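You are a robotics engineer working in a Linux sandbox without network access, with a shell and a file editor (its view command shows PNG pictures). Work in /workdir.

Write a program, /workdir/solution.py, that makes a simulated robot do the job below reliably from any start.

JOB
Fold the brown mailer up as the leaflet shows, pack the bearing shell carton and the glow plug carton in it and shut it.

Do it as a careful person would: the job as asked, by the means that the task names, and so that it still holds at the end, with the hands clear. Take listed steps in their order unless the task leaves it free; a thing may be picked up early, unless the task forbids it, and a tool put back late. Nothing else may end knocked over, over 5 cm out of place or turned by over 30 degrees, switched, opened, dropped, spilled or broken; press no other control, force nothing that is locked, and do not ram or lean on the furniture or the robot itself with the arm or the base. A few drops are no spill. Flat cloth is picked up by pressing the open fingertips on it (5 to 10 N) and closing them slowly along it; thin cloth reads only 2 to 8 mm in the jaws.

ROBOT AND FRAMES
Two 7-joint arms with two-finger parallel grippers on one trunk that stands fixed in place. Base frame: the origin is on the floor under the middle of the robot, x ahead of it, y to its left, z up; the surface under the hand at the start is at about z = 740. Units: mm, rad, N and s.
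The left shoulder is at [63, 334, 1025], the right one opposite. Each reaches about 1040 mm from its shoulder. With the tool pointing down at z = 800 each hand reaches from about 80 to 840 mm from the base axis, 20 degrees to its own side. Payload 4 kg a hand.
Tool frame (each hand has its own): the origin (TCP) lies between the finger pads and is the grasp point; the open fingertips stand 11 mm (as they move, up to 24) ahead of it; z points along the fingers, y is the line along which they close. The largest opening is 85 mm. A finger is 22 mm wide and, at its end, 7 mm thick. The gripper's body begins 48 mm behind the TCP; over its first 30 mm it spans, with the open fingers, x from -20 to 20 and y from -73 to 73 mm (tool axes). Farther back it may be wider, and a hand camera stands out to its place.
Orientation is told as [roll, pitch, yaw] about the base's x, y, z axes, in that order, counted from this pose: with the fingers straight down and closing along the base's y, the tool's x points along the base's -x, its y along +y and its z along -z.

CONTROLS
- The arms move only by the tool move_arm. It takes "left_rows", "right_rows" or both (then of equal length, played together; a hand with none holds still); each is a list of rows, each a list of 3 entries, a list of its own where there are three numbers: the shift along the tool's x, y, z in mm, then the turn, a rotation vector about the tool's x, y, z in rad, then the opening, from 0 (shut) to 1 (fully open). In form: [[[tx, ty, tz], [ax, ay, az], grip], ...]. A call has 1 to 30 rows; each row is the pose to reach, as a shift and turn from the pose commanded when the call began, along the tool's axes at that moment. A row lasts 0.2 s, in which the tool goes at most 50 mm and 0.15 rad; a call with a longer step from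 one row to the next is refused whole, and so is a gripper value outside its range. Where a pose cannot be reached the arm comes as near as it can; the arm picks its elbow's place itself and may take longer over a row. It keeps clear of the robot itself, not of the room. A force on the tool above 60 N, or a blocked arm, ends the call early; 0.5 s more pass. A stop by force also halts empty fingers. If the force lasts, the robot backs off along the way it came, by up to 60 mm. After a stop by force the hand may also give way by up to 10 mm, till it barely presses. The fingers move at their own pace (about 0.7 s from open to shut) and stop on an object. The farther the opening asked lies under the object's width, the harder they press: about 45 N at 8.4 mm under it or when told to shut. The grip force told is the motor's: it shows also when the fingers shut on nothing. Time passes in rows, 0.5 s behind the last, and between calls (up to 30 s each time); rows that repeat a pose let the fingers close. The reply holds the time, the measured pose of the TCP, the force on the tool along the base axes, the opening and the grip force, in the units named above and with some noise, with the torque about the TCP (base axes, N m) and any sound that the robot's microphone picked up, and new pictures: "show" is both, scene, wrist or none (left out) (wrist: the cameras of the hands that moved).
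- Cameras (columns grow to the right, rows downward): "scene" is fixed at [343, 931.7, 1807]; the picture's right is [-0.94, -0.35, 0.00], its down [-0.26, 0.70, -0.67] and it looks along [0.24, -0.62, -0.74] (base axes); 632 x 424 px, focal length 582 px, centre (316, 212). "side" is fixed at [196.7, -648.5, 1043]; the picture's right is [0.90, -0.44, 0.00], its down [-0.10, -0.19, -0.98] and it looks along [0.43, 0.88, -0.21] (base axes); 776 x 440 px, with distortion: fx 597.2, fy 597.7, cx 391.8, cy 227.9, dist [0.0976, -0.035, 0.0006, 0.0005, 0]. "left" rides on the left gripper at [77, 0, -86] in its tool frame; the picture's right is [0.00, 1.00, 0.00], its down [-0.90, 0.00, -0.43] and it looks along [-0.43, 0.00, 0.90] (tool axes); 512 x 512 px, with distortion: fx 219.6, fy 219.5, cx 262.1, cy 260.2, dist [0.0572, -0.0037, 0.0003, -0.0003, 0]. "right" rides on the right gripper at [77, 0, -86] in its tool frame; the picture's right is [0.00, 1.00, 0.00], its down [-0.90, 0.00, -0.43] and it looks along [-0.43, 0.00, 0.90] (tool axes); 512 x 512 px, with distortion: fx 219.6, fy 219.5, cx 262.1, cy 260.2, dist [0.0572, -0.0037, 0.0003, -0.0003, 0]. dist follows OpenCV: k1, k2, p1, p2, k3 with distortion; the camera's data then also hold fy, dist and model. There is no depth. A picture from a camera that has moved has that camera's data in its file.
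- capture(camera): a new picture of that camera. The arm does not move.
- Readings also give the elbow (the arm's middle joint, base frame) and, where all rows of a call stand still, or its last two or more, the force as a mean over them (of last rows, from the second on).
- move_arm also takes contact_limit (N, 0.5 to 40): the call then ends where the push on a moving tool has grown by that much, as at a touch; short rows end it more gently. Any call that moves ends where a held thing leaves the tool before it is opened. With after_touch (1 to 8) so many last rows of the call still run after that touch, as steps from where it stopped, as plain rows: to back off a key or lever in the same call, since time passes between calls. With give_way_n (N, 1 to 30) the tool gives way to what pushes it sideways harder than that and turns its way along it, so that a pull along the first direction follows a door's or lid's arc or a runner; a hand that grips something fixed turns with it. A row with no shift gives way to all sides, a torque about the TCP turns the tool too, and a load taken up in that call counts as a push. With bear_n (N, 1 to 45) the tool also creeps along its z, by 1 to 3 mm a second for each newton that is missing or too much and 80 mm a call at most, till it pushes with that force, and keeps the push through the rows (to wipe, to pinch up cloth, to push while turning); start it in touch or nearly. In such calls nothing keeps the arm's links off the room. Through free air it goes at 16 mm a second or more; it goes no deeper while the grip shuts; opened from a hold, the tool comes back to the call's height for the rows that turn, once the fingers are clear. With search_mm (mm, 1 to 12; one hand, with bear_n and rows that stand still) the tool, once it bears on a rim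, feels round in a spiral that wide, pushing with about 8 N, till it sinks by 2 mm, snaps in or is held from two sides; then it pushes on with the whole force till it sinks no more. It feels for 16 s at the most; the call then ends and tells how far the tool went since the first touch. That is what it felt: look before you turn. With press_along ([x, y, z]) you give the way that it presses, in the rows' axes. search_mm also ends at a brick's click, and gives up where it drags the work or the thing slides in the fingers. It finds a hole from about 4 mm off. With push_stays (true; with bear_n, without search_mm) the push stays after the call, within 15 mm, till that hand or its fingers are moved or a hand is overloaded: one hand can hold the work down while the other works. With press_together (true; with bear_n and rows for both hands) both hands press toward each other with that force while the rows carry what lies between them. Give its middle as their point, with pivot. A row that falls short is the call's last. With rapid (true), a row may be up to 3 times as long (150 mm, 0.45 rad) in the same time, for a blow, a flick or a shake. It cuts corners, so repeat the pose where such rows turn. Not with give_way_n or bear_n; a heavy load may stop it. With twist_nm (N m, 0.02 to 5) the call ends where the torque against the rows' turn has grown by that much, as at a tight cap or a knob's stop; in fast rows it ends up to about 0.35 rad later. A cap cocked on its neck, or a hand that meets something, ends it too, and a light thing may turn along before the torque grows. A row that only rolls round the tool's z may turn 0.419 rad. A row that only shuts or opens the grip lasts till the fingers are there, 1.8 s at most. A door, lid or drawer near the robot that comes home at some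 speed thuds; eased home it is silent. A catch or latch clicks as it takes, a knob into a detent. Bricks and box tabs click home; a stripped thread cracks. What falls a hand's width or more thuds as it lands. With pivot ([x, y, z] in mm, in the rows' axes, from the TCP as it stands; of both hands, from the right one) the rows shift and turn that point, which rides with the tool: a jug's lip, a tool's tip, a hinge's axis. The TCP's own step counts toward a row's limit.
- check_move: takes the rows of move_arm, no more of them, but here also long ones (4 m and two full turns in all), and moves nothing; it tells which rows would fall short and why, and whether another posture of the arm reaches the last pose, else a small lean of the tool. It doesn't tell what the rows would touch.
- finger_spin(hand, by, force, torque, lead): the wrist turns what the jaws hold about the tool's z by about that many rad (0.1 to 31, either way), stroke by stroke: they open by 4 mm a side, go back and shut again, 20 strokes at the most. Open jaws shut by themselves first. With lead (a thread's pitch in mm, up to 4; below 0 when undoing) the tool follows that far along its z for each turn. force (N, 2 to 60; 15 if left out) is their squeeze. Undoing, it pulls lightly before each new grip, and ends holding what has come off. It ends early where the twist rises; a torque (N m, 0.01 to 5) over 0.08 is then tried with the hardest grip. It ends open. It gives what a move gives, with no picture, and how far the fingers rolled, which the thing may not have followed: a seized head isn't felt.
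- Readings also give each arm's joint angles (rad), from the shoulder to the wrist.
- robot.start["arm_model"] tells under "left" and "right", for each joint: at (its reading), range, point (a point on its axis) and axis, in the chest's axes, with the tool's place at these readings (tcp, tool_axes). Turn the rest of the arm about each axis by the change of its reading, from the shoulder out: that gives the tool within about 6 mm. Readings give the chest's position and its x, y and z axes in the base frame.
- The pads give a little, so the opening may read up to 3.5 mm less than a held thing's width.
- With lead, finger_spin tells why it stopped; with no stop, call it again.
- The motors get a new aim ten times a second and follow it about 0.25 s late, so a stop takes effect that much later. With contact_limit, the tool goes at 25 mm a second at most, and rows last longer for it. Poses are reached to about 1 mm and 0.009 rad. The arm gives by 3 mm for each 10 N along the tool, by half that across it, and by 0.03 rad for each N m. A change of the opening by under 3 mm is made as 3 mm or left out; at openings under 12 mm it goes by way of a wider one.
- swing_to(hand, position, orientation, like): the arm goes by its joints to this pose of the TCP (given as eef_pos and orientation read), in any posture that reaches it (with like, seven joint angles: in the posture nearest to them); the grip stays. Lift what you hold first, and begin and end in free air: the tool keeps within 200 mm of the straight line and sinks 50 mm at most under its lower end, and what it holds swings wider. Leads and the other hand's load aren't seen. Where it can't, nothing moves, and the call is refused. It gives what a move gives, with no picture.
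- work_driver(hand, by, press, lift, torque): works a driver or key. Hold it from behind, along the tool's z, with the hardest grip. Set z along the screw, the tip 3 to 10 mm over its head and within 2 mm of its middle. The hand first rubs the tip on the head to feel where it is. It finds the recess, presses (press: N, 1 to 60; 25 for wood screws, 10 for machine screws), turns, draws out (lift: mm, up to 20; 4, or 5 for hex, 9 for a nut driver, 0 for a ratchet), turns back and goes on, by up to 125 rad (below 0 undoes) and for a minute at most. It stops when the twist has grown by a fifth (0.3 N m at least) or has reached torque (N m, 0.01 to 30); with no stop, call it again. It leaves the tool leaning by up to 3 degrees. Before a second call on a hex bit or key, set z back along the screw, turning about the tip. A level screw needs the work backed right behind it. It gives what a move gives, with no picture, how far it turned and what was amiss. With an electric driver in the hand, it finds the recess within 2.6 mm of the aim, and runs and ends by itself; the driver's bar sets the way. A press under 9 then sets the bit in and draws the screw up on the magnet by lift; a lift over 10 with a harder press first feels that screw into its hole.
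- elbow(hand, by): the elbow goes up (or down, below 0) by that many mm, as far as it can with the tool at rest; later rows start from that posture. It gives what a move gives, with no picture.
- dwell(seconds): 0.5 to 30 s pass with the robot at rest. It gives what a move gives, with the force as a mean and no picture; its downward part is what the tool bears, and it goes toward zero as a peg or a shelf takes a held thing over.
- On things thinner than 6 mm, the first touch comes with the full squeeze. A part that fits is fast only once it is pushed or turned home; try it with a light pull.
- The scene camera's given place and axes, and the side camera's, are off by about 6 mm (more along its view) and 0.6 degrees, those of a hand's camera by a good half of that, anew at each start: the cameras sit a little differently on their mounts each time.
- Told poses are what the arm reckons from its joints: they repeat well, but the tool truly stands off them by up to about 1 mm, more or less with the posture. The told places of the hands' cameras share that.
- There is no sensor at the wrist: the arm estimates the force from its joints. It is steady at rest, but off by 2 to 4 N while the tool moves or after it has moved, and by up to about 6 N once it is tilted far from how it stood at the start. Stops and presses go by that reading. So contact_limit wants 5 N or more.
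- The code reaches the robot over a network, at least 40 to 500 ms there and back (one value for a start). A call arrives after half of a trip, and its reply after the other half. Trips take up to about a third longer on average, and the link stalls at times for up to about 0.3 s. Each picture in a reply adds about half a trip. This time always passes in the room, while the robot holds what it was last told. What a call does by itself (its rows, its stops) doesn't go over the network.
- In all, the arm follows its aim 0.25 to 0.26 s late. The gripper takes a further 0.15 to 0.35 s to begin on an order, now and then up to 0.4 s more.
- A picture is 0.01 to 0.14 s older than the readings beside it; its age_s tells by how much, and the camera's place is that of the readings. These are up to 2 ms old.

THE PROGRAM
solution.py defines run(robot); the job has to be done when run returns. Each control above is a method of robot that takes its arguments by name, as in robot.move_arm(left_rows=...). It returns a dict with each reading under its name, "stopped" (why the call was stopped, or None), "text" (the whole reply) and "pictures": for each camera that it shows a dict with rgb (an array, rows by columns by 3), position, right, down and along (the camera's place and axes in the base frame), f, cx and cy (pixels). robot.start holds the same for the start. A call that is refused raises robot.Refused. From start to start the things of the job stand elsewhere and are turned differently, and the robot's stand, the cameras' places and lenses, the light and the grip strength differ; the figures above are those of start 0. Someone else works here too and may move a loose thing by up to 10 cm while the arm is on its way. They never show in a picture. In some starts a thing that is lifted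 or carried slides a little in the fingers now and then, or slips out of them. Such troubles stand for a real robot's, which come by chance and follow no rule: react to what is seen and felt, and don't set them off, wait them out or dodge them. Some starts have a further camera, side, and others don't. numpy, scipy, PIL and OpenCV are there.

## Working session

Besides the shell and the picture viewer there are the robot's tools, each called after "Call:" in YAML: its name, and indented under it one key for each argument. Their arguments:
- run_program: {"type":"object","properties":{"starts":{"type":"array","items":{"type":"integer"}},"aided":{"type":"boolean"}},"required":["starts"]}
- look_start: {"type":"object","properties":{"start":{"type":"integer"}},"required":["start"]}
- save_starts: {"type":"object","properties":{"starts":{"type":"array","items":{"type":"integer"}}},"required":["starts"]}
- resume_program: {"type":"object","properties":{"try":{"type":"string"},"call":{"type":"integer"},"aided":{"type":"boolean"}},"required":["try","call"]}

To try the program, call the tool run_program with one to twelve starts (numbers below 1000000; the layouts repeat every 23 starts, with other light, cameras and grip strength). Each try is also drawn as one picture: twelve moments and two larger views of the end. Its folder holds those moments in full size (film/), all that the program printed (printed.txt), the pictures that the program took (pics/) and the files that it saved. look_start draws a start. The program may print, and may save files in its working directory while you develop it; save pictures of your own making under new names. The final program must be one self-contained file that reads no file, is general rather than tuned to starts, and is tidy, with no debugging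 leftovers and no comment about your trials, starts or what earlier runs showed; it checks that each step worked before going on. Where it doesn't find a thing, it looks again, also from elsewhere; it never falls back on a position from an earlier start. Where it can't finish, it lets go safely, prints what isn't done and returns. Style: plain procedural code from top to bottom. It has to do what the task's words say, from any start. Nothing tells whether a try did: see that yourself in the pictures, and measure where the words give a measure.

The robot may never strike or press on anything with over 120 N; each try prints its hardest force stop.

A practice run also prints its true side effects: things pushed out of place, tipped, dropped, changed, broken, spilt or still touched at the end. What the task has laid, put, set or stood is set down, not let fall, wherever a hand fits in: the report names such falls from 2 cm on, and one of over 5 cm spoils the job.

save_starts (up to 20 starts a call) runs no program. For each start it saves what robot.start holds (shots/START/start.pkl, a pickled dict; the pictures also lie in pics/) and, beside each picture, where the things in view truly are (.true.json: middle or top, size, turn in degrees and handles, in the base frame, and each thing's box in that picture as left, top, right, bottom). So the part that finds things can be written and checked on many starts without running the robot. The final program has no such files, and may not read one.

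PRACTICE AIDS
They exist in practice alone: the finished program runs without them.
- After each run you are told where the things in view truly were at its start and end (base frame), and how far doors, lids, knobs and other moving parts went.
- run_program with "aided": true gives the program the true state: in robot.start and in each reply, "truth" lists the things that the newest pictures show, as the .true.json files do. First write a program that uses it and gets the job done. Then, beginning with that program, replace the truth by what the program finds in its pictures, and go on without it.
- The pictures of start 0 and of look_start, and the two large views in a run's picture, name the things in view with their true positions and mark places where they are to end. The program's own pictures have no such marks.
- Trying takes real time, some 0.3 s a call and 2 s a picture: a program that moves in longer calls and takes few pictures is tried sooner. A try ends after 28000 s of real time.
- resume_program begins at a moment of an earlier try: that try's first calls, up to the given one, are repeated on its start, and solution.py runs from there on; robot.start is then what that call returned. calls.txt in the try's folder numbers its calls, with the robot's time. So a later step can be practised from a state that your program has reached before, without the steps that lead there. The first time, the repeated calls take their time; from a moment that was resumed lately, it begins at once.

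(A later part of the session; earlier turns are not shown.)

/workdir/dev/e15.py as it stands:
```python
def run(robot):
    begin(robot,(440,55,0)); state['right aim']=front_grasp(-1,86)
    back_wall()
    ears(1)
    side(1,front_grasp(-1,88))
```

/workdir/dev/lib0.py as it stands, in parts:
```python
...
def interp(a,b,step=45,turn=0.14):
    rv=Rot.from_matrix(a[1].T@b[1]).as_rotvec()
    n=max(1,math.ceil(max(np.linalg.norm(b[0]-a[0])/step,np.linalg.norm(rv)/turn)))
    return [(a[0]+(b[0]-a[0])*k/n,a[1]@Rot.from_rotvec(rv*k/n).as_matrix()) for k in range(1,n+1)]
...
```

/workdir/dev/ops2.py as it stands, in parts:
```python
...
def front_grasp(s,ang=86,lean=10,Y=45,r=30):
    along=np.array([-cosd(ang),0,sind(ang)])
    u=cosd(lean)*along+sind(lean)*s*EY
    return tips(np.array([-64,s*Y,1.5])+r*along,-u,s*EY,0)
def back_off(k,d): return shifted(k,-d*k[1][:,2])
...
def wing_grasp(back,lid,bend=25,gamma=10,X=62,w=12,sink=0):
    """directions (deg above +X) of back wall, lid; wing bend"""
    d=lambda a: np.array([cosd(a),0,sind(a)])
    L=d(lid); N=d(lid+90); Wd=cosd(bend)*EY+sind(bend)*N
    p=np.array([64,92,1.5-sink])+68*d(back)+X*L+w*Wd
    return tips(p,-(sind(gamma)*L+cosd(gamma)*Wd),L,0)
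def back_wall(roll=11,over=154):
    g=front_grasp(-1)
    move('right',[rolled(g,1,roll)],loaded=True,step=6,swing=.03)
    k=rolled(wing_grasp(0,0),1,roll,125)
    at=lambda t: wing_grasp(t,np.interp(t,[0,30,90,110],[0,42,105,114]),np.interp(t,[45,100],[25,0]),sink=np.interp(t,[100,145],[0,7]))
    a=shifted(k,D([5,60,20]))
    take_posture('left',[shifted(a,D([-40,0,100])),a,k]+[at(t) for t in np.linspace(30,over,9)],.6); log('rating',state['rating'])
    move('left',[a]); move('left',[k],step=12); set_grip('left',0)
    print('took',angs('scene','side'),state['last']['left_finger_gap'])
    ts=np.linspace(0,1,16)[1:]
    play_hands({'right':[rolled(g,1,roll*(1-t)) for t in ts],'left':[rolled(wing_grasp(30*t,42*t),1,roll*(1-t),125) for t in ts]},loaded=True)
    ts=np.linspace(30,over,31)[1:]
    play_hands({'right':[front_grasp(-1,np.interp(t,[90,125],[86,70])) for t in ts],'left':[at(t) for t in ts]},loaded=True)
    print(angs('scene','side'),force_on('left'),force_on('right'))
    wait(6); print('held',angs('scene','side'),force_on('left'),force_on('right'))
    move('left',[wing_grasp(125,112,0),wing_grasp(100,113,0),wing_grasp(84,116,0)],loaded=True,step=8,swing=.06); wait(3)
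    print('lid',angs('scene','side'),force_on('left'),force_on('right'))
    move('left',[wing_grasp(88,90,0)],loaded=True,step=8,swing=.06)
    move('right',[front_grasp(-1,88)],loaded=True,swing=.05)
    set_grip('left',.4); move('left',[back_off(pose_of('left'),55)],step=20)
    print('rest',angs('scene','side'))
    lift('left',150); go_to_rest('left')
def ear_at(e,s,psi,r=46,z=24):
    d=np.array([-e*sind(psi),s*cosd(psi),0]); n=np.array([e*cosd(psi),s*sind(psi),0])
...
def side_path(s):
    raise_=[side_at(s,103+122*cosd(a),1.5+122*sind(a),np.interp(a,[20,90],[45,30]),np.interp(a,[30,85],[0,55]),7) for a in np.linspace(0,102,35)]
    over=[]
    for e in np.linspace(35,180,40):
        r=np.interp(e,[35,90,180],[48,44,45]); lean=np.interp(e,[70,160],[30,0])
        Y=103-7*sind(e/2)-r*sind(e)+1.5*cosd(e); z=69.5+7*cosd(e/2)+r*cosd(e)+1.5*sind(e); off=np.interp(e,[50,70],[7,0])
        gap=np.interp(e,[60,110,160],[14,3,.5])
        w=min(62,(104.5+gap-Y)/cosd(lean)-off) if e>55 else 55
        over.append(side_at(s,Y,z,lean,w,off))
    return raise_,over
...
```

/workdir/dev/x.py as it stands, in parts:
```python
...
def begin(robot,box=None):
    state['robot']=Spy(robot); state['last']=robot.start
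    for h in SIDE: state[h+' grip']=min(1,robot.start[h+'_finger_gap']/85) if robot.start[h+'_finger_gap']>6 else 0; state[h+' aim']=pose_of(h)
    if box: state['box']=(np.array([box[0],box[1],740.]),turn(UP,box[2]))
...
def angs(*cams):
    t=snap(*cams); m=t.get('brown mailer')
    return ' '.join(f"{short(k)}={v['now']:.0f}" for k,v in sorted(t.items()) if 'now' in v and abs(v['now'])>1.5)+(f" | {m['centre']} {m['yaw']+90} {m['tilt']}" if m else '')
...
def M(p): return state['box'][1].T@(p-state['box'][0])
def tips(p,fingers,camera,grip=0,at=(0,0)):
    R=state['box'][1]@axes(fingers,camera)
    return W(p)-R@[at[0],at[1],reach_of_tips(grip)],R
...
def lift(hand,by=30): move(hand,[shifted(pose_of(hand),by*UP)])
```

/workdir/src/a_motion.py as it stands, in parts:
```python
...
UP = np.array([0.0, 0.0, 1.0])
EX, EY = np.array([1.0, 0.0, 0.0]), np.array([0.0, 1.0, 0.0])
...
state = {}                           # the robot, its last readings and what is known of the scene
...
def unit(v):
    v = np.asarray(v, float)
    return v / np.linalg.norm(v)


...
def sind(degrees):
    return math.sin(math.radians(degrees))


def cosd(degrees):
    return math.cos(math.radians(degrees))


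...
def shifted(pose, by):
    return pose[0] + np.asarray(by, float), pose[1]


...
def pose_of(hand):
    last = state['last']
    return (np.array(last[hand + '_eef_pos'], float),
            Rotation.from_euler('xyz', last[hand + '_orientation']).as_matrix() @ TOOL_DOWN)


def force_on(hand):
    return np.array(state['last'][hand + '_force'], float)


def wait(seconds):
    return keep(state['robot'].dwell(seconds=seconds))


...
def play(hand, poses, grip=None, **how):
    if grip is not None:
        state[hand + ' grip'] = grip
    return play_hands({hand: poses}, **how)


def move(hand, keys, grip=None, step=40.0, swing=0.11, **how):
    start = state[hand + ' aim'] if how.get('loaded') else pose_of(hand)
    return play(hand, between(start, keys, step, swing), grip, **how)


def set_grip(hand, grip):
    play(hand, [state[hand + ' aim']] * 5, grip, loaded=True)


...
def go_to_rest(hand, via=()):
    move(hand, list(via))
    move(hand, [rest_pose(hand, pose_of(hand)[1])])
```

View /workdir/runs/031_start14/film.png

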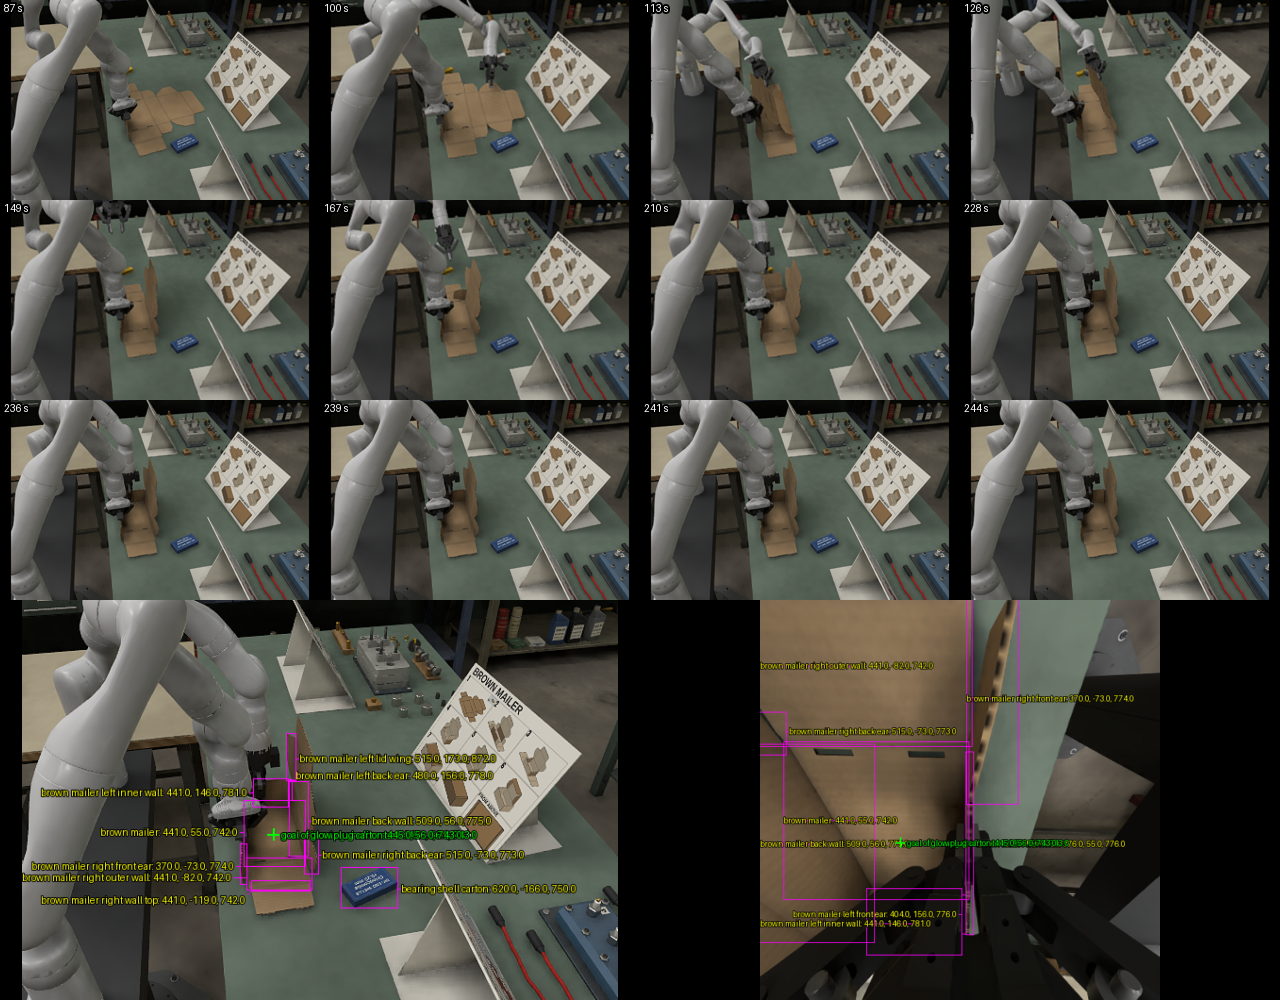

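```bash
cd /workdir && cat > dev/e17.py <<'E'
def run(robot):
    begin(robot,(440,55,0)); state['right aim']=front_grasp(-1,88); h='left'
    def say(t): print(t,angs('scene','side'),force_on(h),force_on('right'),state['last'][h+'_finger_gap'])
    set_grip(h,.1); 
    set_grip('right',.4); move('right',[back_off(pose_of('right'),70)],step=20); say('released')
    move('right',[shifted(pose_of('right'),[0,-150,50])])
    u=unit([-.45,.6,-.6])
    at=lambda X: tips([X,-70,50],u,-EY+UP,0)
    move('right',[shifted(at(110),[0,-150,120])],0); move('right',[at(110)])
    for X in (82,78,74,71,68):
        move('right',[at(X)],step=5); say(X)
    set_grip(h,.18); say('loose'); set_grip(h,0); say('tight')
    set_grip(h,.4); say('open')
E
./mk dev/ops.py dev/ops2.py dev/e17.py
```

```text
ok
```

Call:
resume_program:
  try: "030_start14"
  call: 103
  aided: true

```text
start 14: the program ran to its end; ended at 252 s after 23 calls; force stops 0; side effects: spares left side is still touched; spares left inner is still touched; picture: runs/032_start14/film.png
truly, at the start (base frame, mm): brown mailer middle [458.0, 59.0, 741.0], turned -81.0 degrees; bearing shell carton middle [620.0, -166.0, 750.0], turned -162.0 degrees; brown mailer inside top [462.0, 60.0, 743.0], turned -81.0 degrees; glow plug carton middle [434.0, 416.0, 751.0], turned 26.0 degrees; brown mailer right inner wall middle [490.0, -150.0, 741.0], turned to 0.0 degrees (shut 90.0, open 0.0); brown mailer right wall top middle [484.0, -114.0, 741.0], turned to 0.0 degrees (shut 90.0, open 0.0); brown mailer right outer wall middle [479.0, -77.0, 741.0], turned to 0.0 degrees (shut 90.0, open 0.0); brown mailer right back ear middle [573.0, -54.0, 741.0], turned to 0.0 degrees (shut 90.0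, open 0.0); brown mailer right front ear middle [382.0, -83.0, 741.0], turned to -0.0 degrees (shut 90.0, open 0.0); brown mailer left inner wall middle [427.0, 268.0, 741.0], turned to 0.0 degrees (shut 90.0, open 0.0); brown mailer left wall top middle [432.0, 232.0, 741.0], turned to 0.0 degrees (shut 90.0, open 0.0); brown mailer left outer wall middle [438.0, 195.0, 741.0], turned to 0.0 degrees (shut 90.0, open 0.0); brown mailer left back ear middle [535.0, 201.0, 741.0], turned to 0.0 degrees (shut 90.0, open 0.0); brown mailer right lid wing middle [669.0, -28.0, 741.0], turned to 0.0 degrees (shut 90.0, open 0.0); brown mailer left front ear middle [344.0, 172.0, 741.0], turned to -0.0 degrees (shut 90.0, open 0.0); brown mailer back wall middle [556.0, 74.0, 741.0], turned to -0.0 degrees (shut 90.0, open 0.0)
truly, at the end (base frame, mm): brown mailer middle [433.0, 64.0, 741.0], turned -95.0 degrees; bearing shell carton middle [620.0, -166.0, 750.0], turned -162.0 degrees; brown mailer inside top [437.0, 64.0, 743.0], turned -95.0 degrees; glow plug carton middle [434.0, 416.0, 751.0], turned 26.0 degrees; brown mailer left inner wall middle [440.0, 148.0, 785.0], turned to 103.1 degrees (shut 90.0, open 0.0); brown mailer left outer wall middle [442.0, 168.0, 776.0], turned to 88.6 degrees (shut 90.0, open 0.0); brown mailer left wall top middle [442.0, 166.0, 812.0], turned to 49.8 degrees (shut 90.0, open 0.0); brown mailer left front ear middle [405.0, 168.0, 776.0], turned to 89.4 degrees (shut 90.0, open 0.0); brown mailer left back ear middle [481.0, 161.0, 778.0], turned to 89.3 degrees (shut 90.0, open 0.0); brown mailer right back ear middle [494.0, -70.0, 773.0], turned to -10.6 degrees (shut 90.0, open 0.0); brown mailer right lid wing middle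 [498.0, -60.0, 872.0], turned to 0.9 degrees (shut 90.0, open 0.0); brown mailer back wall middle [500.0, 58.0, 775.0], turned to 82.9 degrees (shut 90.0, open 0.0); brown mailer front wall middle [367.0, 71.0, 775.0], turned to 86.8 degrees (shut 90.0, open 0.0); brown mailer lid middle [509.0, 57.0, 871.0], turned to 2.8 degrees (shut 90.0, open 0.0); brown mailer left lid wing middle [516.0, 174.0, 872.0], turned to 8.4 degrees (shut 90.0, open 0.0); brown mailer right outer wall middle [420.0, -72.0, 741.0], turned to -0.0 degrees (shut 90.0, open 0.0)
truly, parts that move: brown mailer right inner wall turns from 90 (shut) to 0 (open) degrees: 0 at the start, 0 to 1.2 on the way, 1.2 at the end; brown mailer right wall top turns from 90 (shut) to 0 (open) degrees: 0 at the start, 0 to 1.2 on the way, 1.2 at the end; brown mailer right outer wall turns from 90 (shut) to 0 (open) degrees: 0 at the start, 0 to 0.6 on the way, -0 at the end; brown mailer right back ear turns from 90 (shut) to 0 (open) degrees: 0 at the start, -10.6 to 0 on the way, -10.6 at the end; brown mailer right front ear turns from 90 (shut) to 0 (open) degrees: -0 at the start, -11.3 to -0 on the way, -11.2 at the end; brown mailer left inner wall turns from 90 (shut) to 0 (open) degrees: 0 at the start, 0 to 122.1 on the way, 103.1 at the end; brown mailer left wall top turns from 90 (shut) to 0 (open) degrees: 0 at the start, 0 to 60.8 on the way, 49.8 at the end; brown mailer left outer wall turns from 90 (shut) to 0 (open) degrees: 0 at the start, 0 to 90.4 on the way, 88.6 at the end
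released bw=82 fw=88 lbe=90 lfe=90 liw=120 llw=8 low=90 lwt=59 l=2 rfe=-11 | [441.0, 56.0, 742.0] 0.0 0 [ 0.8 -1.9 -0.1] [-0.8 -1.1 -1. ] 9.6
82 bw=83 fw=88 lbe=90 lfe=90 liw=119 llw=8 low=90 lwt=60 l=2 rbe=-11 | [440.0, 56.0, 742.0] 0.0 0 [ 0.4 -1.5  0.6] [-0.4 -1.5 -0.5] 9.3
78 bw=83 fw=88 lbe=90 lfe=90 liw=119 llw=8 low=90 lwt=61 l=2 rbe=-11 | [438.0, 56.0, 742.0] -2.0 0 [-0.1 -1.3  0.6] [ 0.9 -1.2 -0.5] 9.6
74 bw=83 fw=88 lbe=90 lfe=90 liw=119 llw=8 low=90 lwt=61 l=2 rbe=-11 | [436.0, 55.0, 742.0] -3.0 0 [ 0.  -1.5  0.7] [ 0.9 -1.2 -0.1] 9.9
71 bw=83 fw=88 lbe=90 lfe=90 liw=119 llw=8 low=90 lwt=61 l=2 rbe=-11 | [434.0, 55.0, 742.0] -4.0 0 [-0.7 -0.9  0.8] [ 1.  -2.  -1.1] 10.2
68 bw=83 fw=88 lbe=90 lfe=90 liw=119 llw=8 low=90 lwt=61 l=2 rbe=-11 | [432.0, 55.0, 742.0] -4.0 0 [-1.  -0.4  0.7] [ 0.2 -2.  -0.9] 10.9
loose bw=83 fw=88 lbe=90 lfe=90 liw=117 llw=8 low=90 lwt=57 l=2 rbe=-11 | [432.0, 57.0, 741.0] -5.0 0 [-0.1 -1.5 -0.4] [-0.4 -1.1 -0.7] 15.7
tight bw=83 fw=88 lbe=90 lfe=90 liw=120 llw=8 low=90 lwt=60 l=3 rbe=-11 | [433.0, 54.0, 742.0] -3.0 0 [-3.3 -1.6  0.9] [ 3.  -0.3 -1.2] 9.6
open bw=83 fw=87 lbe=89 lfe=89 liw=103 llw=8 low=89 lwt=50 l=3 rbe=-11 | [433.0, 64.0, 741.0] -5.0 0 [ 0.6 -1.7  0.9] [ 0.3 -1.6  0.1] 34.6
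```

```bash
cd /workdir && python - <<'E'
s=open('dev/ops2.py').read()
old=s[s.index("    move('left',[wing_grasp(125,112,0)"):s.index("    move('right',[front_grasp(-1,88)],loaded=True,swing=.05)")]
new="""    move('left',[wing_grasp(125,105,0),wing_grasp(92,85,0)],loaded=True,step=8,swing=.06)
"""
s=s.replace(old,new).replace("over=154","over=160").replace("[0,42,105,114]),","[0,42,105,114])+max(0,t-140)*.3,")
s=s.replace("    lift('left',150); go_to_rest('left')\ndef ear_at","    lift('left',150); go_to_rest('left'); print('rest',angs('scene','side'))\ndef ear_at")
open('dev/ops2.py','w').write(s)
E
./mk dev/ops.py dev/ops2.py dev/e15.py
```

```text
ok
```

Call:
resume_program:
  try: "028_start14"
  call: 42
  aided: true

```text
start 14: the program ran to its end; ended at 240 s after 64 calls; force stops 0; side effects: spares front is still touched; picture: runs/033_start14/film.png
truly, at the start (base frame, mm): brown mailer middle [458.0, 59.0, 741.0], turned -81.0 degrees; bearing shell carton middle [620.0, -166.0, 750.0], turned -162.0 degrees; brown mailer inside top [462.0, 60.0, 743.0], turned -81.0 degrees; glow plug carton middle [434.0, 416.0, 751.0], turned 26.0 degrees; brown mailer right inner wall middle [490.0, -150.0, 741.0], turned to 0.0 degrees (shut 90.0, open 0.0); brown mailer right wall top middle [484.0, -114.0, 741.0], turned to 0.0 degrees (shut 90.0, open 0.0); brown mailer right outer wall middle [479.0, -77.0, 741.0], turned to 0.0 degrees (shut 90.0, open 0.0); brown mailer right back ear middle [573.0, -54.0, 741.0], turned to 0.0 degrees (shut 90.0, open 0.0); brown mailer right front ear middle [382.0, -83.0, 741.0], turned to -0.0 degrees (shut 90.0, open 0.0); brown mailer left inner wall middle [427.0, 268.0, 741.0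], turned to 0.0 degrees (shut 90.0, open 0.0); brown mailer left wall top middle [432.0, 232.0, 741.0], turned to 0.0 degrees (shut 90.0, open 0.0); brown mailer left outer wall middle [438.0, 195.0, 741.0], turned to 0.0 degrees (shut 90.0, open 0.0); brown mailer left back ear middle [535.0, 201.0, 741.0], turned to 0.0 degrees (shut 90.0, open 0.0); brown mailer right lid wing middle [669.0, -28.0, 741.0], turned to 0.0 degrees (shut 90.0, open 0.0); brown mailer left front ear middle [344.0, 172.0, 741.0], turned to -0.0 degrees (shut 90.0, open 0.0); brown mailer back wall middle [556.0, 74.0, 741.0], turned to -0.0 degrees (shut 90.0, open 0.0)
truly, at the end (base frame, mm): brown mailer middle [440.0, 55.0, 742.0], turned -90.0 degrees; bearing shell carton middle [620.0, -166.0, 750.0], turned -162.0 degrees; brown mailer inside top [444.0, 55.0, 743.0], turned -90.0 degrees; glow plug carton middle [434.0, 416.0, 751.0], turned 26.0 degrees; brown mailer front wall middle [375.0, 55.0, 775.0], turned to 87.9 degrees (shut 90.0, open 0.0); brown mailer right front ear middle [369.0, -73.0, 774.0], turned to -11.2 degrees (shut 90.0, open 0.0); brown mailer right outer wall middle [440.0, -83.0, 742.0], turned to 0.5 degrees (shut 90.0, open 0.0); brown mailer back wall middle [509.0, 55.0, 775.0], turned to 80.9 degrees (shut 90.0, open 0.0); brown mailer right wall top middle [440.0, -120.0, 742.0], turned to 1.2 degrees (shut 90.0, open 0.0); brown mailer left front ear middle [404.0, 157.0, 775.0], turned to 85.3 degrees (shut 90.0, open 0.0); brown mailer right back ear middle [514.0, -73.0, 773.0], turned to -9.7 degrees (shut 90.0, open 0.0); brown mailer left inner wall middle [440.0, 174.0, 817.0], turned to 69.0 degrees (shut 90.0, open 0.0); brown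 mailer lid middle [534.0, 55.0, 868.0], turned to -8.4 degrees (shut 90.0, open 0.0); brown mailer right inner wall middle [440.0, -157.0, 744.0], turned to 1.3 degrees (shut 90.0, open 0.0); brown mailer left back ear middle [481.0, 158.0, 778.0], turned to 83.4 degrees (shut 90.0, open 0.0); brown mailer right lid wing middle [533.0, -63.0, 869.0], turned to 1.2 degrees (shut 90.0, open 0.0)
truly, parts that move: brown mailer right inner wall turns from 90 (shut) to 0 (open) degrees: 0 at the start, 0 to 2.1 on the way, 1.3 at the end; brown mailer right wall top turns from 90 (shut) to 0 (open) degrees: 0 at the start, 0 to 2.5 on the way, 1.2 at the end; brown mailer right outer wall turns from 90 (shut) to 0 (open) degrees: 0 at the start, -0.5 to 5.3 on the way, 0.5 at the end; brown mailer right back ear turns from 90 (shut) to 0 (open) degrees: 0 at the start, -11.9 to 4.4 on the way, -9.7 at the end; brown mailer right front ear turns from 90 (shut) to 0 (open) degrees: -0 at the start, -11.3 to -0 on the way, -11.2 at the end; brown mailer left inner wall turns from 90 (shut) to 0 (open) degrees: 0 at the start, 0 to 124.2 on the way, 69 at the end; brown mailer left wall top turns from 90 (shut) to 0 (open) degrees: 0 at the start, 0 to 62.3 on the way, 30.9 at the end; brown mailer left outer wall turns from 90 (shut) to 0 (open) degrees: 0 at the start, 0 to 90.5 on the way, 50.7 at the end
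took fw=84 lfe=-11 llw=25 rbe=4 rfe=-11 riw=2 row=5 rwt=2 | [442.0, 52.0, 771.0] 0.0 11 2.9
fw=69 lbe=-10 lfe=-11 llw=4 l=-20 rfe=-11 | [440.0, 55.0, 742.0] 0.0 0 [13.8  5.6 38.4] [-6.8 -1.5 -2.2]
held fw=68 lbe=-28 lfe=-10 llw=3 l=-28 rfe=-11 | [440.0, 55.0, 742.0] 1.0 0 [12.1  5.6 35.8] [-7.5 -3.4 -1.5]
rest bw=84 fw=88 lbe=-12 llw=6 l=-8 rbe=-12 rfe=-11 | [441.0, 55.0, 742.0] 0.0 0
rest bw=82 fw=88 lbe=-12 lfe=-10 l=-8 rbe=-12 rfe=-11 | [441.0, 55.0, 742.0] 0.0 0
ear 1 bw=77 fw=88 lbe=143 lfe=-10 llw=6 l=-8 rfe=-11 | [441.0, 55.0, 742.0] 0.0 0 [1.7 1.  0.7]
rest bw=76 fw=88 lbe=83 lfe=-10 llw=6 l=-8 rbe=-12 rfe=-11 | [441.0, 55.0, 742.0] 0.0 0
ear -1 bw=76 fw=88 lbe=83 lfe=143 llw=6 rbe=-12 rfe=-11 | [441.0, 55.0, 742.0] 0.0 0 [0.3 1.  0.6]
rest bw=76 fw=88 lbe=83 lfe=83 llw=6 l=-8 rbe=-12 rfe=-11 | [441.0, 55.0, 742.0] 0.0 0
hook bw=76 fw=86 lbe=83 lfe=83 rbe=-10 rfe=-11 riw=2 row=5 rwt=2 | [441.0, 52.0, 768.0] 0.0 10
down bw=76 fw=88 lbe=83 lfe=83 liw=7 llw=6 low=22 lwt=8 rbe=-10 rfe=-11 | [441.0, 55.0, 742.0] 0.0 0
bw=76 fw=88 lbe=83 lfe=86 liw=7 llw=6 low=59 lwt=8 rbe=-10 rfe=-11 | [440.0, 55.0, 742.0] 0.0 0 [ 0.1  1.4 -1.2] [-0.5 -0.9 -1.3] 32.3
bw=76 fw=88 lbe=91 lfe=90 liw=12 llw=6 low=90 lwt=13 rbe=-10 rfe=-11 | [440.0, 54.0, 742.0] 0.0 0 [1.2 3.2 1.4] [-0.6 -1.8 -1.5] 54.4
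bw=76 fw=88 lbe=95 lfe=90 liw=13 llw=6 low=90 lwt=45 l=-8 rfe=-11 | [440.0, 54.0, 742.0] 0.0 0 [-0.1  3.9  2.7] [ 0.4 -1.8 -1.5] 62.4
bw=77 fw=88 lbe=99 lfe=90 liw=23 llw=6 low=90 lwt=62 l=-8 rfe=-11 | [440.0, 54.0, 742.0] 0.0 0 [0.3 0.6 4.8] [-0.1 -1.6 -2.7] 62.4
bw=77 fw=88 lbe=94 lfe=90 liw=72 llw=6 low=90 lwt=47 l=-8 rfe=-11 | [440.0, 55.0, 742.0] 0.0 0 [1.6 0.2 2.3] [-0.5 -0.5 -1.9] 50.9
bw=77 fw=88 lbe=89 lfe=90 liw=106 llw=6 low=89 lwt=36 l=-8 rfe=-11 | [440.0, 55.0, 742.0] 0.0 0 [-2.9 -2.2 16.7] [ 0.8  1.1 -2.3] 34.9
bw=79 fw=88 lbe=90 lfe=90 liw=117 llw=6 low=90 lwt=42 l=-8 rfe=-11 | [440.0, 55.0, 742.0] 0.0 0 [ -4.  -10.1  25.4] [ 0.4  1.5 -2.1] 24.0
pinched bw=80 fw=88 lbe=90 lfe=90 liw=124 llw=6 low=90 lwt=55 rbe=-10 rfe=-11 | [440.0, 55.0, 742.0] 0.0 0 9.6
rest bw=81 fw=88 lbe=83 lfe=85 liw=69 llw=6 low=51 lwt=31 l=-8 rfe=-11 | [440.0, 55.0, 742.0] 0.0 0
```

```bash
cd /workdir && python - <<'E'
s=open('dev/ops2.py').read()
s=s.replace("over=160","over=154")
s=s.replace("r=np.interp(e,[35,90,180],[48,44,45]); lean=np.interp(e,[70,160],[30,0])","r=np.interp(e,[35,60,85,115,140,180],[48,25,10,10,28,48]); lean=np.interp(e,[70,160],[30,0]); a=np.interp(e,[0,100],[0,90])")
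s=s.replace("Y=103-7*sind(e/2)-r*sind(e)+1.5*cosd(e); z=69.5+7*cosd(e/2)+r*cosd(e)+1.5*sind(e)","Y=103-7*sind(a)-r*sind(e)+1.5*cosd(e); z=69.5+7*cosd(a)+r*cosd(e)+1.5*sind(e)")
s=s.replace("w=min(62,(104.5+gap-Y)/cosd(lean)-off) if e>55 else 55","w=(104.5+gap-Y)/cosd(lean)-off if e>55 else 55; w=min(w,62)")
open('dev/ops2.py','w').write(s)
E
grep -n "def side_path" -A12 dev/ops2.py; grep -n "" runs/033_start14/calls.txt | sed -n 78,92p | cut -c1-120
cat > dev/e18.py <<'E'
def run(robot):
    begin(robot,(440,55,0)); state['right aim']=front_grasp(-1,88); hand='left'; other='right'
    raise_,over=side_path(1)
    for k in range(0,40,4):
        play(hand,over[k:k+4]); print(angs('scene','side'),force_on(hand),state['last'][hand+'_finger_gap'])
    set_grip(hand,.12); print('pinched',angs('scene','side'),state['last'][hand+'_finger_gap'])
    set_grip(hand,.4); lift(hand,120); print('rest',angs('scene','side'))
E
./mk dev/ops.py dev/ops2.py dev/e18.py; sed -n 1,200p runs/030_start14/calls.txt | tail -22 | cut -c1-100
```

```text
64:def side_path(s):
65-    raise_=[side_at(s,103+122*cosd(a),1.5+122*sind(a),np.interp(a,[20,90],[45,30]),np.interp(a,[30,85],[0,55]),7) for a in np.linspace(0,102,35)]
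66-    over=[]
67-    for e in np.linspace(35,180,40):
68-        r=np.interp(e,[35,60,85,115,140,180],[48,25,10,10,28,48]); lean=np.interp(e,[70,160],[30,0]); a=np.interp(e,[0,100],[0,90])
69-        Y=103-7*sind(a)-r*sind(e)+1.5*cosd(e); z=69.5+7*cosd(a)+r*cosd(e)+1.5*sind(e); off=np.interp(e,[50,70],[7,0])
70-        gap=np.interp(e,[60,110,160],[14,3,.5])
71-        w=(104.5+gap-Y)/cosd(lean)-off if e>55 else 55; w=min(w,62)
72-        over.append(side_at(s,Y,z,lean,w,off))
73-    return raise_,over
74-def side(s,g,roll=10):
75-    hand=HAND[s]; other=HAND[-s]; raise_,over=side_path(s)
76-    k=rolled(side_at(s,103+122,-26,45-(-roll),0,7),s,roll); a=shifted(k,D([0,s*45,10]))
78:78 200.4 s swing_to
79:79 203.5 s move_arm
80:80 205.5 s move_arm
81:81 207.7 s move_arm
82:82 209.1 s move_arm
83:83 209.1 s capture
84:84 210.1 s move_arm
85:85 212.7 s move_arm
86:86 212.7 s capture
87:87 215.9 s move_arm
88:88 216.0 s capture
89:89 219.2 s move_arm
90:90 219.3 s capture
91:91 222.0 s move_arm
92:92 222.0 s capture
ok
87 206.9 s move_arm
88 207.0 s capture
89 210.2 s move_arm
90 210.3 s capture
91 213.5 s move_arm
92 213.6 s capture
93 216.3 s move_arm
94 216.3 s capture
95 218.5 s move_arm
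96 218.6 s capture
97 220.8 s move_arm
98 220.8 s capture
99 223.1 s move_arm
100 223.1 s capture
101 225.9 s move_arm
102 226.0 s capture
103 228.0 s move_arm
104 228.1 s capture
105 230.7 s move_arm
106 231.8 s move_arm
107 231.9 s capture
108 233.8 s move_arm
```

Call:
resume_program:
  try: "030_start14"
  call: 91
  aided: true

```text
start 14: the program ran to its end; ended at 237 s after 25 calls; force stops 0; side effects: spares front is still touched; picture: runs/034_start14/film.png
truly, at the start (base frame, mm): brown mailer middle [458.0, 59.0, 741.0], turned -81.0 degrees; bearing shell carton middle [620.0, -166.0, 750.0], turned -162.0 degrees; brown mailer inside top [462.0, 60.0, 743.0], turned -81.0 degrees; glow plug carton middle [434.0, 416.0, 751.0], turned 26.0 degrees; brown mailer right inner wall middle [490.0, -150.0, 741.0], turned to 0.0 degrees (shut 90.0, open 0.0); brown mailer right wall top middle [484.0, -114.0, 741.0], turned to 0.0 degrees (shut 90.0, open 0.0); brown mailer right outer wall middle [479.0, -77.0, 741.0], turned to 0.0 degrees (shut 90.0, open 0.0); brown mailer right back ear middle [573.0, -54.0, 741.0], turned to 0.0 degrees (shut 90.0, open 0.0); brown mailer right front ear middle [382.0, -83.0, 741.0], turned to -0.0 degrees (shut 90.0, open 0.0); brown mailer left inner wall middle [427.0, 268.0, 741.0], turned to 0.0 degrees (shut 90.0, open 0.0); brown mailer left wall top middle [432.0, 232.0, 741.0], turned to 0.0 degrees (shut 90.0, open 0.0); brown mailer left outer wall middle [438.0, 195.0, 741.0], turned to 0.0 degrees (shut 90.0, open 0.0); brown mailer left back ear middle [535.0, 201.0, 741.0], turned to 0.0 degrees (shut 90.0, open 0.0); brown mailer right lid wing middle [669.0, -28.0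, 741.0], turned to 0.0 degrees (shut 90.0, open 0.0); brown mailer left front ear middle [344.0, 172.0, 741.0], turned to -0.0 degrees (shut 90.0, open 0.0); brown mailer back wall middle [556.0, 74.0, 741.0], turned to -0.0 degrees (shut 90.0, open 0.0)
truly, at the end (base frame, mm): brown mailer middle [441.0, 55.0, 742.0], turned -90.0 degrees; bearing shell carton middle [620.0, -166.0, 750.0], turned -162.0 degrees; brown mailer inside top [445.0, 55.0, 743.0], turned -90.0 degrees; glow plug carton middle [434.0, 416.0, 751.0], turned 26.0 degrees; brown mailer front wall middle [376.0, 55.0, 775.0], turned to 87.8 degrees (shut 90.0, open 0.0); brown mailer right front ear middle [370.0, -73.0, 774.0], turned to -11.2 degrees (shut 90.0, open 0.0); brown mailer left inner wall middle [441.0, 171.0, 815.0], turned to 67.2 degrees (shut 90.0, open 0.0); brown mailer left lid wing middle [517.0, 172.0, 872.0], turned to 8.4 degrees (shut 90.0, open 0.0); brown mailer left wall top middle [441.0, 202.0, 798.0], turned to 37.3 degrees (shut 90.0, open 0.0); brown mailer right outer wall middle [441.0, -82.0, 742.0], turned to 0.5 degrees (shut 90.0, open 0.0); brown mailer left front ear middle [404.0, 157.0, 775.0], turned to 85.3 degrees (shut 90.0, open 0.0); brown mailer left back ear middle [481.0, 158.0, 778.0], turned to 83.6 degrees (shut 90.0, open 0.0); brown mailer left outer wall middle [441.0, 180.0, 768.0], turned to 50.6 degrees (shut 90.0, open 0.0); brown mailer lid middle [521.0, 55.0, 871.0], turned to 2.4 degrees (shut 90.0, open 0.0); brown mailer back wall middle [510.0, 55.0, 775.0], turned to 81.9 degrees (shut 90.0, open 0.0); brown mailer right wall top middle [441.0, -120.0, 742.0], turned to 1.2 degrees (shut 90.0, open 0.0)
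truly, parts that move: brown mailer right inner wall turns from 90 (shut) to 0 (open) degrees: 0 at the start, 0 to 2.1 on the way, 1.9 at the end; brown mailer right wall top turns from 90 (shut) to 0 (open) degrees: 0 at the start, 0 to 2.5 on the way, 1.2 at the end; brown mailer right outer wall turns from 90 (shut) to 0 (open) degrees: 0 at the start, -0.5 to 5.3 on the way, 0.5 at the end; brown mailer right back ear turns from 90 (shut) to 0 (open) degrees: 0 at the start, -12.5 to 4 on the way, -10.6 at the end; brown mailer right front ear turns from 90 (shut) to 0 (open) degrees: -0 at the start, -11.3 to -0 on the way, -11.2 at the end; brown mailer left inner wall turns from 90 (shut) to 0 (open) degrees: 0 at the start, 0 to 120.8 on the way, 67.2 at the end; brown mailer left wall top turns from 90 (shut) to 0 (open) degrees: 0 at the start, 0 to 71 on the way, 37.3 at the end; brown mailer left outer wall turns from 90 (shut) to 0 (open) degrees: 0 at the start, 0 to 90.4 on the way, 50.6 at the end
bw=78 fw=88 lbe=92 lfe=90 liw=13 llw=8 low=90 lwt=32 l=2 rfe=-11 | [441.0, 55.0, 742.0] 0.0 0 [0.7 1.7 2.9] 54.7
bw=78 fw=88 lbe=94 lfe=90 liw=12 llw=8 low=90 lwt=47 l=2 rfe=-11 | [441.0, 55.0, 742.0] 0.0 0 [0.3 1.  5.5] 45.1
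bw=78 fw=88 lbe=92 lfe=89 liw=12 llw=8 low=87 lwt=68 l=2 rfe=-11 | [441.0, 55.0, 742.0] 0.0 0 [-0.5  0.7  4.2] 38.4
bw=79 fw=88 lbe=88 lfe=89 liw=20 llw=8 low=85 lwt=71 l=2 rfe=-11 | [441.0, 55.0, 742.0] 0.0 0 [-0.9 -1.9  7.5] 28.2
bw=79 fw=88 lbe=88 lfe=89 liw=43 llw=8 low=86 lwt=64 l=2 rfe=-11 | [441.0, 55.0, 742.0] 0.0 0 [-0.7 -1.5  9.4] 24.3
bw=80 fw=88 lbe=89 lfe=89 liw=63 llw=8 low=88 lwt=62 l=2 rfe=-11 | [441.0, 56.0, 742.0] 0.0 0 [ 0.5 -3.5  4.8] 25.6
bw=80 fw=88 lbe=89 lfe=89 liw=74 llw=8 low=88 lwt=61 l=2 rfe=-11 | [441.0, 55.0, 742.0] 0.0 0 [ 1.9 -1.8  4.9] 28.8
bw=80 fw=88 lbe=89 lfe=90 liw=92 llw=8 low=89 lwt=56 l=2 rfe=-11 | [441.0, 55.0, 742.0] 0.0 0 [ 2.9 -1.1  3.9] 25.9
bw=81 fw=88 lbe=89 lfe=90 liw=106 llw=8 low=89 lwt=57 l=2 rfe=-11 | [441.0, 55.0, 742.0] 0.0 0 [-1.8  0.1 12.5] 20.5
bw=82 fw=88 lbe=90 lfe=90 liw=121 llw=8 low=90 lwt=57 l=2 rfe=-11 | [441.0, 55.0, 742.0] 0.0 0 [-2.6 -0.5 10.3] 10.2
pinched bw=82 fw=88 lbe=90 lfe=90 liw=120 llw=8 low=90 lwt=60 l=2 rfe=-11 | [441.0, 55.0, 742.0] 0.0 0 9.3
rest bw=82 fw=88 lbe=84 lfe=85 liw=67 llw=8 low=51 lwt=37 l=2 rfe=-11 | [441.0, 55.0, 742.0] 0.0 0
```

```bash
cd /workdir && cat dev/off.py dev/o2.py
```

```text
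# offline planner harness
import pickle,sys
src=open('/workdir/src/a_motion.py').read()+open('/workdir/dev/x.py').read().replace("open('log.txt','w')","open('/dev/null','w')")
for f in FILES: src+=open('/workdir/'+f).read()
exec(src)
class Fake: pass
def load_start(n):
    f=Fake(); f.start=pickle.load(open(f'/workdir/shots/{n}/start.pkl','rb')); state['robot']=f; state['last']=dict(f.start)
def setbox(x,y,a): state['box']=(np.array([x,y,740.]),turn(UP,a))
def plan(hand,keys,put=None):
    rest=rest_pose(hand,keys[0][1]); q=postures_for(hand,rest)
    if not len(q): return -9,None
    poses=between(rest,keys,30,.1); l,i=rate_postures(hand,q,poses); b=(l-i/4000).argmax(); qq=q[b:b+1]; tr=[]
    for p in poses: qq,e,pts=follow(hand,qq,p,3); tr.append((qq[0],pts[0]))
    state['last'][hand+'_joint angles']=tr[-1][0]
    return l[b],tr
def park(hand):
    q=postures_for(hand,rest_pose(hand,axes(-UP,EX))); state['last'][hand+'_joint angles']=q[np.abs(q[:,2]-.6*SIDE[hand]*-1).argmin()]
def why(hand,tr):
    if tr is None: return 'none'
    low,high=np.array(state['robot'].start['arm_model'][hand]['range']).T
    q=np.array([t[0] for t in tr]); pts=np.array([t[1] for t in tr]); links=along_links(pts)
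    other=HAND[-SIDE[hand]]; ol=along_links(chain(other,np.array([state['last'][other+'_joint angles']]))[2])[0]
    m=np.minimum(q-low,high-q).min(0); d={f'q{j+1}':m[j] for j in range(7)}
    d['sing']=np.abs(q[:,5]).min()+.15; d['apart']=(np.linalg.norm(links[:,:,None]-ol,axis=3).min()-110)/200
    d['elbow']=(pts[:,3,2].min()-980)/200; d['mast']=(np.hypot(links[...,0]+20,links[...,1]).min()-100)/200
    return ','.join(f'{k}={d[k]:.2f}' for k in sorted(d,key=d.get)[:2])
def rep(hand,keys):
    l,tr=plan(hand,keys); return f"{hand[0]}{l:.2f}({why(hand,tr)})"
exec(open('/workdir/src/b_mailer.py').read())
def boxpts(x,y,d,st=4):
    g=[np.linspace(a,b,max(2,int(abs(b-a)/st)+1)) for a,b in (x,y,d)]
    P=np.stack(np.meshgrid(*g),-1).reshape(-1,3); e=sum((P[:,i]==g[i][0])|(P[:,i]==g[i][-1]) for i in range(3)); return P[e>0]
def gripper(grip):
    "points in tool frame by part"
    w=42.5*grip; tip=reach_of_tips(grip); out={}
    for s in (1,-1):
        P=np.vstack([boxpts((-11,11),(w,w+np.interp(d,[0,38,54],[7,13,25])),(tip-d-2,tip-d),3) for d in range(0,38,2)]); P[:,1]*=s; out['pad%+d'%s]=P
        K=[]
        for d in range(38,100,3):
            z=tip-d; o=np.interp(z,[-76,-65+25*grip,tip-54,tip-38],[61+12*grip,61+12*grip,min(73,w+25),w+13]); 
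            K.append(boxpts((-20,20) if d>50 else (-13,13),(w if z>-48 else 0,o),(z-1,z)))
        P=np.vstack(K); P[:,1]*=s; out['knuckle%+d'%s]=P
    a=np.linspace(0,6.3,60); out['body']=np.vstack([np.c_[45*np.cos(a),45*np.sin(a),a*0+z] for z in range(-80,-300,-5)]+[np.c_[30*np.cos(a),30*np.sin(a),a*0-78]])
    out['box']=boxpts((-52,-20),(-25,25),(-150,-80)); out['cam']=boxpts((45,97),(-17,17),(-118,-72)); out['module']=boxpts((30,75),(-48,48),(-190,-150))
    return out
def clear(pose,angles,grip=None,skip=(),lim=12):
    grip=pose[2] if len(pose)>2 else grip or 0; pl=fold(angles); res=[]
    for part,P in gripper(grip).items():
        Q=(P@pose[1].T+pose[0]-state['box'][0])@state['box'][1]
        if Q[:,2].min()<(24 if 'pad' not in part else 2): res.append((Q[:,2].min(),part,'table'))
        for name,(par,pt,ax,ol) in PANELS.items():
            R,t=pl[name]; L=(Q-t)@R; L=L[np.abs(L[:,2]-1.5)<lim+2]
            if not len(L): continue
            o=np.array(ol,float); a=o; b=np.roll(o,-1,0); e=b-a; v=L[:,None,:2]-a
            tt=np.clip((v*e).sum(2)/(e*e).sum(1),0,1); dd=np.linalg.norm(v-tt[...,None]*e,axis=2).min(1)
            cr=((a[:,1]>L[:,None,1])!=(b[:,1]>L[:,None,1]))&(L[:,None,0]<a[:,0]+(L[:,None,1]-a[:,1])*e[:,0]/(e[:,1]+1e-9))
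            dd[cr.sum(1)%2==1]=0; d=np.hypot(dd,np.maximum(0,np.abs(L[:,2]-1.5)-1.5)).min()
            if d<lim: res.append((d,part,name if isinstance(name,str) else name[0]+'%+d'%name[1]))
    return ' '.join(f'{p}/{n}={d:.0f}' for d,p,n in sorted(res,key=lambda r:r[0]) if not any(k in n for k in skip))
FILES=['dev/ops.py','dev/ops2.py']; exec(open('dev/off.py').read())
setbox(440,55,0); A={'front':88,'back':82,'lid':-5,('wing',1):6}
print('start',clear(shifted(ear_at(1,1,0),D([38,0,0])),A))
for e in (1,-1):
  for p in (0,30,60,90,120,150):
    B=dict(A); B['back ear' if e>0 else 'front ear',1]=p
    if e<0: B['back ear',1]=85
    print(e,p,clear(ear_at(e,1,p),B))
A['back ear',1]=A['front ear',1]=88; A['back']=85
r,o=side_path(1)
for k,e in list(zip(o,np.linspace(35,180,40)))[::4]:
    B=dict(A); B['outer',1]=90; B['top',1]=B['inner',1]=e/2; print(round(e),round(k[2]*85),clear(k,B))
```

```bash
cd /workdir && cat > dev/e19.py <<'E'
def run(robot):
    begin(robot,(440,55,0)); state['right aim']=front_grasp(-1,88); h='left'
    def say(t): print(t,angs('scene','side'),M(pose_of(h)[0]+24*pose_of(h)[1][:,2]).round(1),force_on(h),state['last'][h+'_finger_gap'],state['last'][h+'_gripper_force'])
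    set_grip(h,.15); 
    at=lambda z,l=28: tips([20,99.5,z],[sind(l),0,-cosd(l)],-EX,.13)
    move(h,[at(26)],step=5,swing=.04); say('leaned')
    for z in (20,16,13,10,7,4):
        move(h,[at(z)],loaded=True,step=1.5); say(z)
        if force_on(h)[2]>35: break
    wait(3); say('held')
    move(h,[at(26)],loaded=True,step=3); say('up')
    set_grip(h,.4); say('open')
E
./mk dev/ops.py dev/ops2.py dev/e19.py
```

```text
ok
```

Call:
resume_program:
  try: "030_start14"
  call: 103
  aided: true

```text
start 14: the program ran to its end; ended at 249 s after 21 calls; force stops 0; side effects: spares front is still touched; spares left inner is still touched; picture: runs/035_start14/film.png
truly, at the start (base frame, mm): brown mailer middle [458.0, 59.0, 741.0], turned -81.0 degrees; bearing shell carton middle [620.0, -166.0, 750.0], turned -162.0 degrees; brown mailer inside top [462.0, 60.0, 743.0], turned -81.0 degrees; glow plug carton middle [434.0, 416.0, 751.0], turned 26.0 degrees; brown mailer right inner wall middle [490.0, -150.0, 741.0], turned to 0.0 degrees (shut 90.0, open 0.0); brown mailer right wall top middle [484.0, -114.0, 741.0], turned to 0.0 degrees (shut 90.0, open 0.0); brown mailer right outer wall middle [479.0, -77.0, 741.0], turned to 0.0 degrees (shut 90.0, open 0.0); brown mailer right back ear middle [573.0, -54.0, 741.0], turned to 0.0 degrees (shut 90.0, open 0.0); brown mailer right front ear middle [382.0, -83.0, 741.0], turned to -0.0 degrees (shut 90.0, open 0.0); brown mailer left inner wall middle [427.0, 268.0, 741.0], turned to 0.0 degrees (shut 90.0, open 0.0); brown mailer left wall top middle [432.0, 232.0, 741.0], turned to 0.0 degrees (shut 90.0, open 0.0); brown mailer left outer wall middle [438.0, 195.0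, 741.0], turned to 0.0 degrees (shut 90.0, open 0.0); brown mailer left back ear middle [535.0, 201.0, 741.0], turned to 0.0 degrees (shut 90.0, open 0.0); brown mailer right lid wing middle [669.0, -28.0, 741.0], turned to 0.0 degrees (shut 90.0, open 0.0); brown mailer left front ear middle [344.0, 172.0, 741.0], turned to -0.0 degrees (shut 90.0, open 0.0); brown mailer back wall middle [556.0, 74.0, 741.0], turned to -0.0 degrees (shut 90.0, open 0.0)
truly, at the end (base frame, mm): brown mailer middle [441.0, 55.0, 742.0], turned -90.0 degrees; bearing shell carton middle [620.0, -166.0, 750.0], turned -162.0 degrees; brown mailer inside top [445.0, 55.0, 743.0], turned -90.0 degrees; glow plug carton middle [434.0, 416.0, 751.0], turned 26.0 degrees; brown mailer left inner wall middle [441.0, 144.0, 781.0], turned to 105.3 degrees (shut 90.0, open 0.0); brown mailer left outer wall middle [441.0, 159.0, 776.0], turned to 89.2 degrees (shut 90.0, open 0.0); brown mailer left wall top middle [441.0, 157.0, 811.0], turned to 58.6 degrees (shut 90.0, open 0.0); brown mailer left back ear middle [480.0, 156.0, 777.0], turned to 89.4 degrees (shut 90.0, open 0.0); brown mailer left front ear middle [404.0, 155.0, 775.0], turned to 89.5 degrees (shut 90.0, open 0.0); brown mailer front wall middle [376.0, 55.0, 775.0], turned to 87.9 degrees (shut 90.0, open 0.0); brown mailer right front ear middle [370.0, -73.0, 774.0], turned to -11.2 degrees (shut 90.0, open 0.0); brown mailer left lid wing middle [514.0, 173.0, 872.0], turned to 8.4 degrees (shut 90.0, open 0.0); brown mailer back wall middle [509.0, 55.0, 776.0], turned to 83.3 degrees (shut 90.0, open 0.0); brown mailer right outer wall middle [441.0, -82.0, 742.0], turned to 0.6 degrees (shut 90.0, open 0.0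); brown mailer lid middle [517.0, 55.0, 871.0], turned to 2.3 degrees (shut 90.0, open 0.0); brown mailer right wall top middle [441.0, -120.0, 743.0], turned to 1.2 degrees (shut 90.0, open 0.0)
truly, parts that move: brown mailer right inner wall turns from 90 (shut) to 0 (open) degrees: 0 at the start, 0 to 0 on the way, 0 at the end; brown mailer right wall top turns from 90 (shut) to 0 (open) degrees: 0 at the start, 0 to 1.2 on the way, 1.2 at the end; brown mailer right outer wall turns from 90 (shut) to 0 (open) degrees: 0 at the start, 0 to 0.6 on the way, 0.6 at the end; brown mailer right back ear turns from 90 (shut) to 0 (open) degrees: 0 at the start, 0 to 0 on the way, 0 at the end; brown mailer right front ear turns from 90 (shut) to 0 (open) degrees: -0 at the start, -11.3 to -0 on the way, -11.2 at the end; brown mailer left inner wall turns from 90 (shut) to 0 (open) degrees: 0 at the start, 0 to 122.1 on the way, 105.3 at the end; brown mailer left wall top turns from 90 (shut) to 0 (open) degrees: 0 at the start, 0 to 69.9 on the way, 58.6 at the end; brown mailer left outer wall turns from 90 (shut) to 0 (open) degrees: 0 at the start, 0 to 90.4 on the way, 89.2 at the end
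leaned bw=82 fw=88 lbe=90 lfe=90 liw=120 llw=8 low=90 lwt=56 l=2 rfe=-11 | [441.0, 55.0, 742.0] 0.0 0 [19.1 98.3 23.4] [-0.1 -1.7  1.2] 12.8 0.6
20 bw=83 fw=88 lbe=90 lfe=90 liw=120 llw=8 low=90 lwt=56 l=2 rfe=-11 | [441.0, 55.0, 742.0] 0.0 0 [19.6 98.8 18. ] [0.9 0.  1.5] 13.1 0.9
16 bw=83 fw=88 lbe=90 lfe=90 liw=119 llw=8 low=90 lwt=57 l=2 rfe=-11 | [441.0, 55.0, 742.0] 0.0 0 [19.5 98.8 15.6] [0.  0.4 6.2] 13.1 0.6
13 bw=83 fw=88 lbe=90 lfe=90 liw=115 llw=8 low=90 lwt=61 l=2 rfe=-11 | [441.0, 55.0, 742.0] 0.0 0 [19.4 98.5 14.9] [-1.2  1.1 12.5] 13.1 1.3
10 bw=83 fw=88 lbe=90 lfe=90 liw=112 llw=8 low=90 lwt=64 l=2 rfe=-11 | [441.0, 55.0, 742.0] 0.0 0 [19.3 98.5 14.3] [-2.3  0.3 17.5] 13.1 1.6
7 bw=83 fw=88 lbe=90 lfe=90 liw=108 llw=8 low=90 lwt=68 l=2 rfe=-11 | [441.0, 55.0, 742.0] 0.0 0 [19.5 98.4 13.9] [-3.   0.7 22.1] 13.4 1.4
4 bw=83 fw=88 lbe=90 lfe=90 liw=106 llw=8 low=90 lwt=70 l=2 rfe=-11 | [441.0, 55.0, 742.0] 0.0 0 [19.5 98.2 13.5] [-4.4  2.1 30.1] 13.4 2.2
held bw=83 fw=88 lbe=90 lfe=90 liw=106 llw=8 low=90 lwt=70 l=2 rfe=-11 | [441.0, 55.0, 742.0] 0.0 0 [19.7 98.1 13.5] [-4.   2.2 29.5] 13.4 1.9
up bw=83 fw=88 lbe=90 lfe=90 liw=112 llw=8 low=90 lwt=64 l=2 rfe=-11 | [441.0, 56.0, 742.0] 0.0 0 [19.  98.8 23.4] [ 0.6 -0.3 -0.2] 13.1 1.0
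open bw=83 fw=88 lbe=89 lfe=90 liw=105 llw=8 low=89 lwt=59 l=2 rfe=-11 | [441.0, 55.0, 742.0] 0.0 0 [19.1 98.7 23.6] [ 1.1 -0.4  1.3] 33.9 0.2
```

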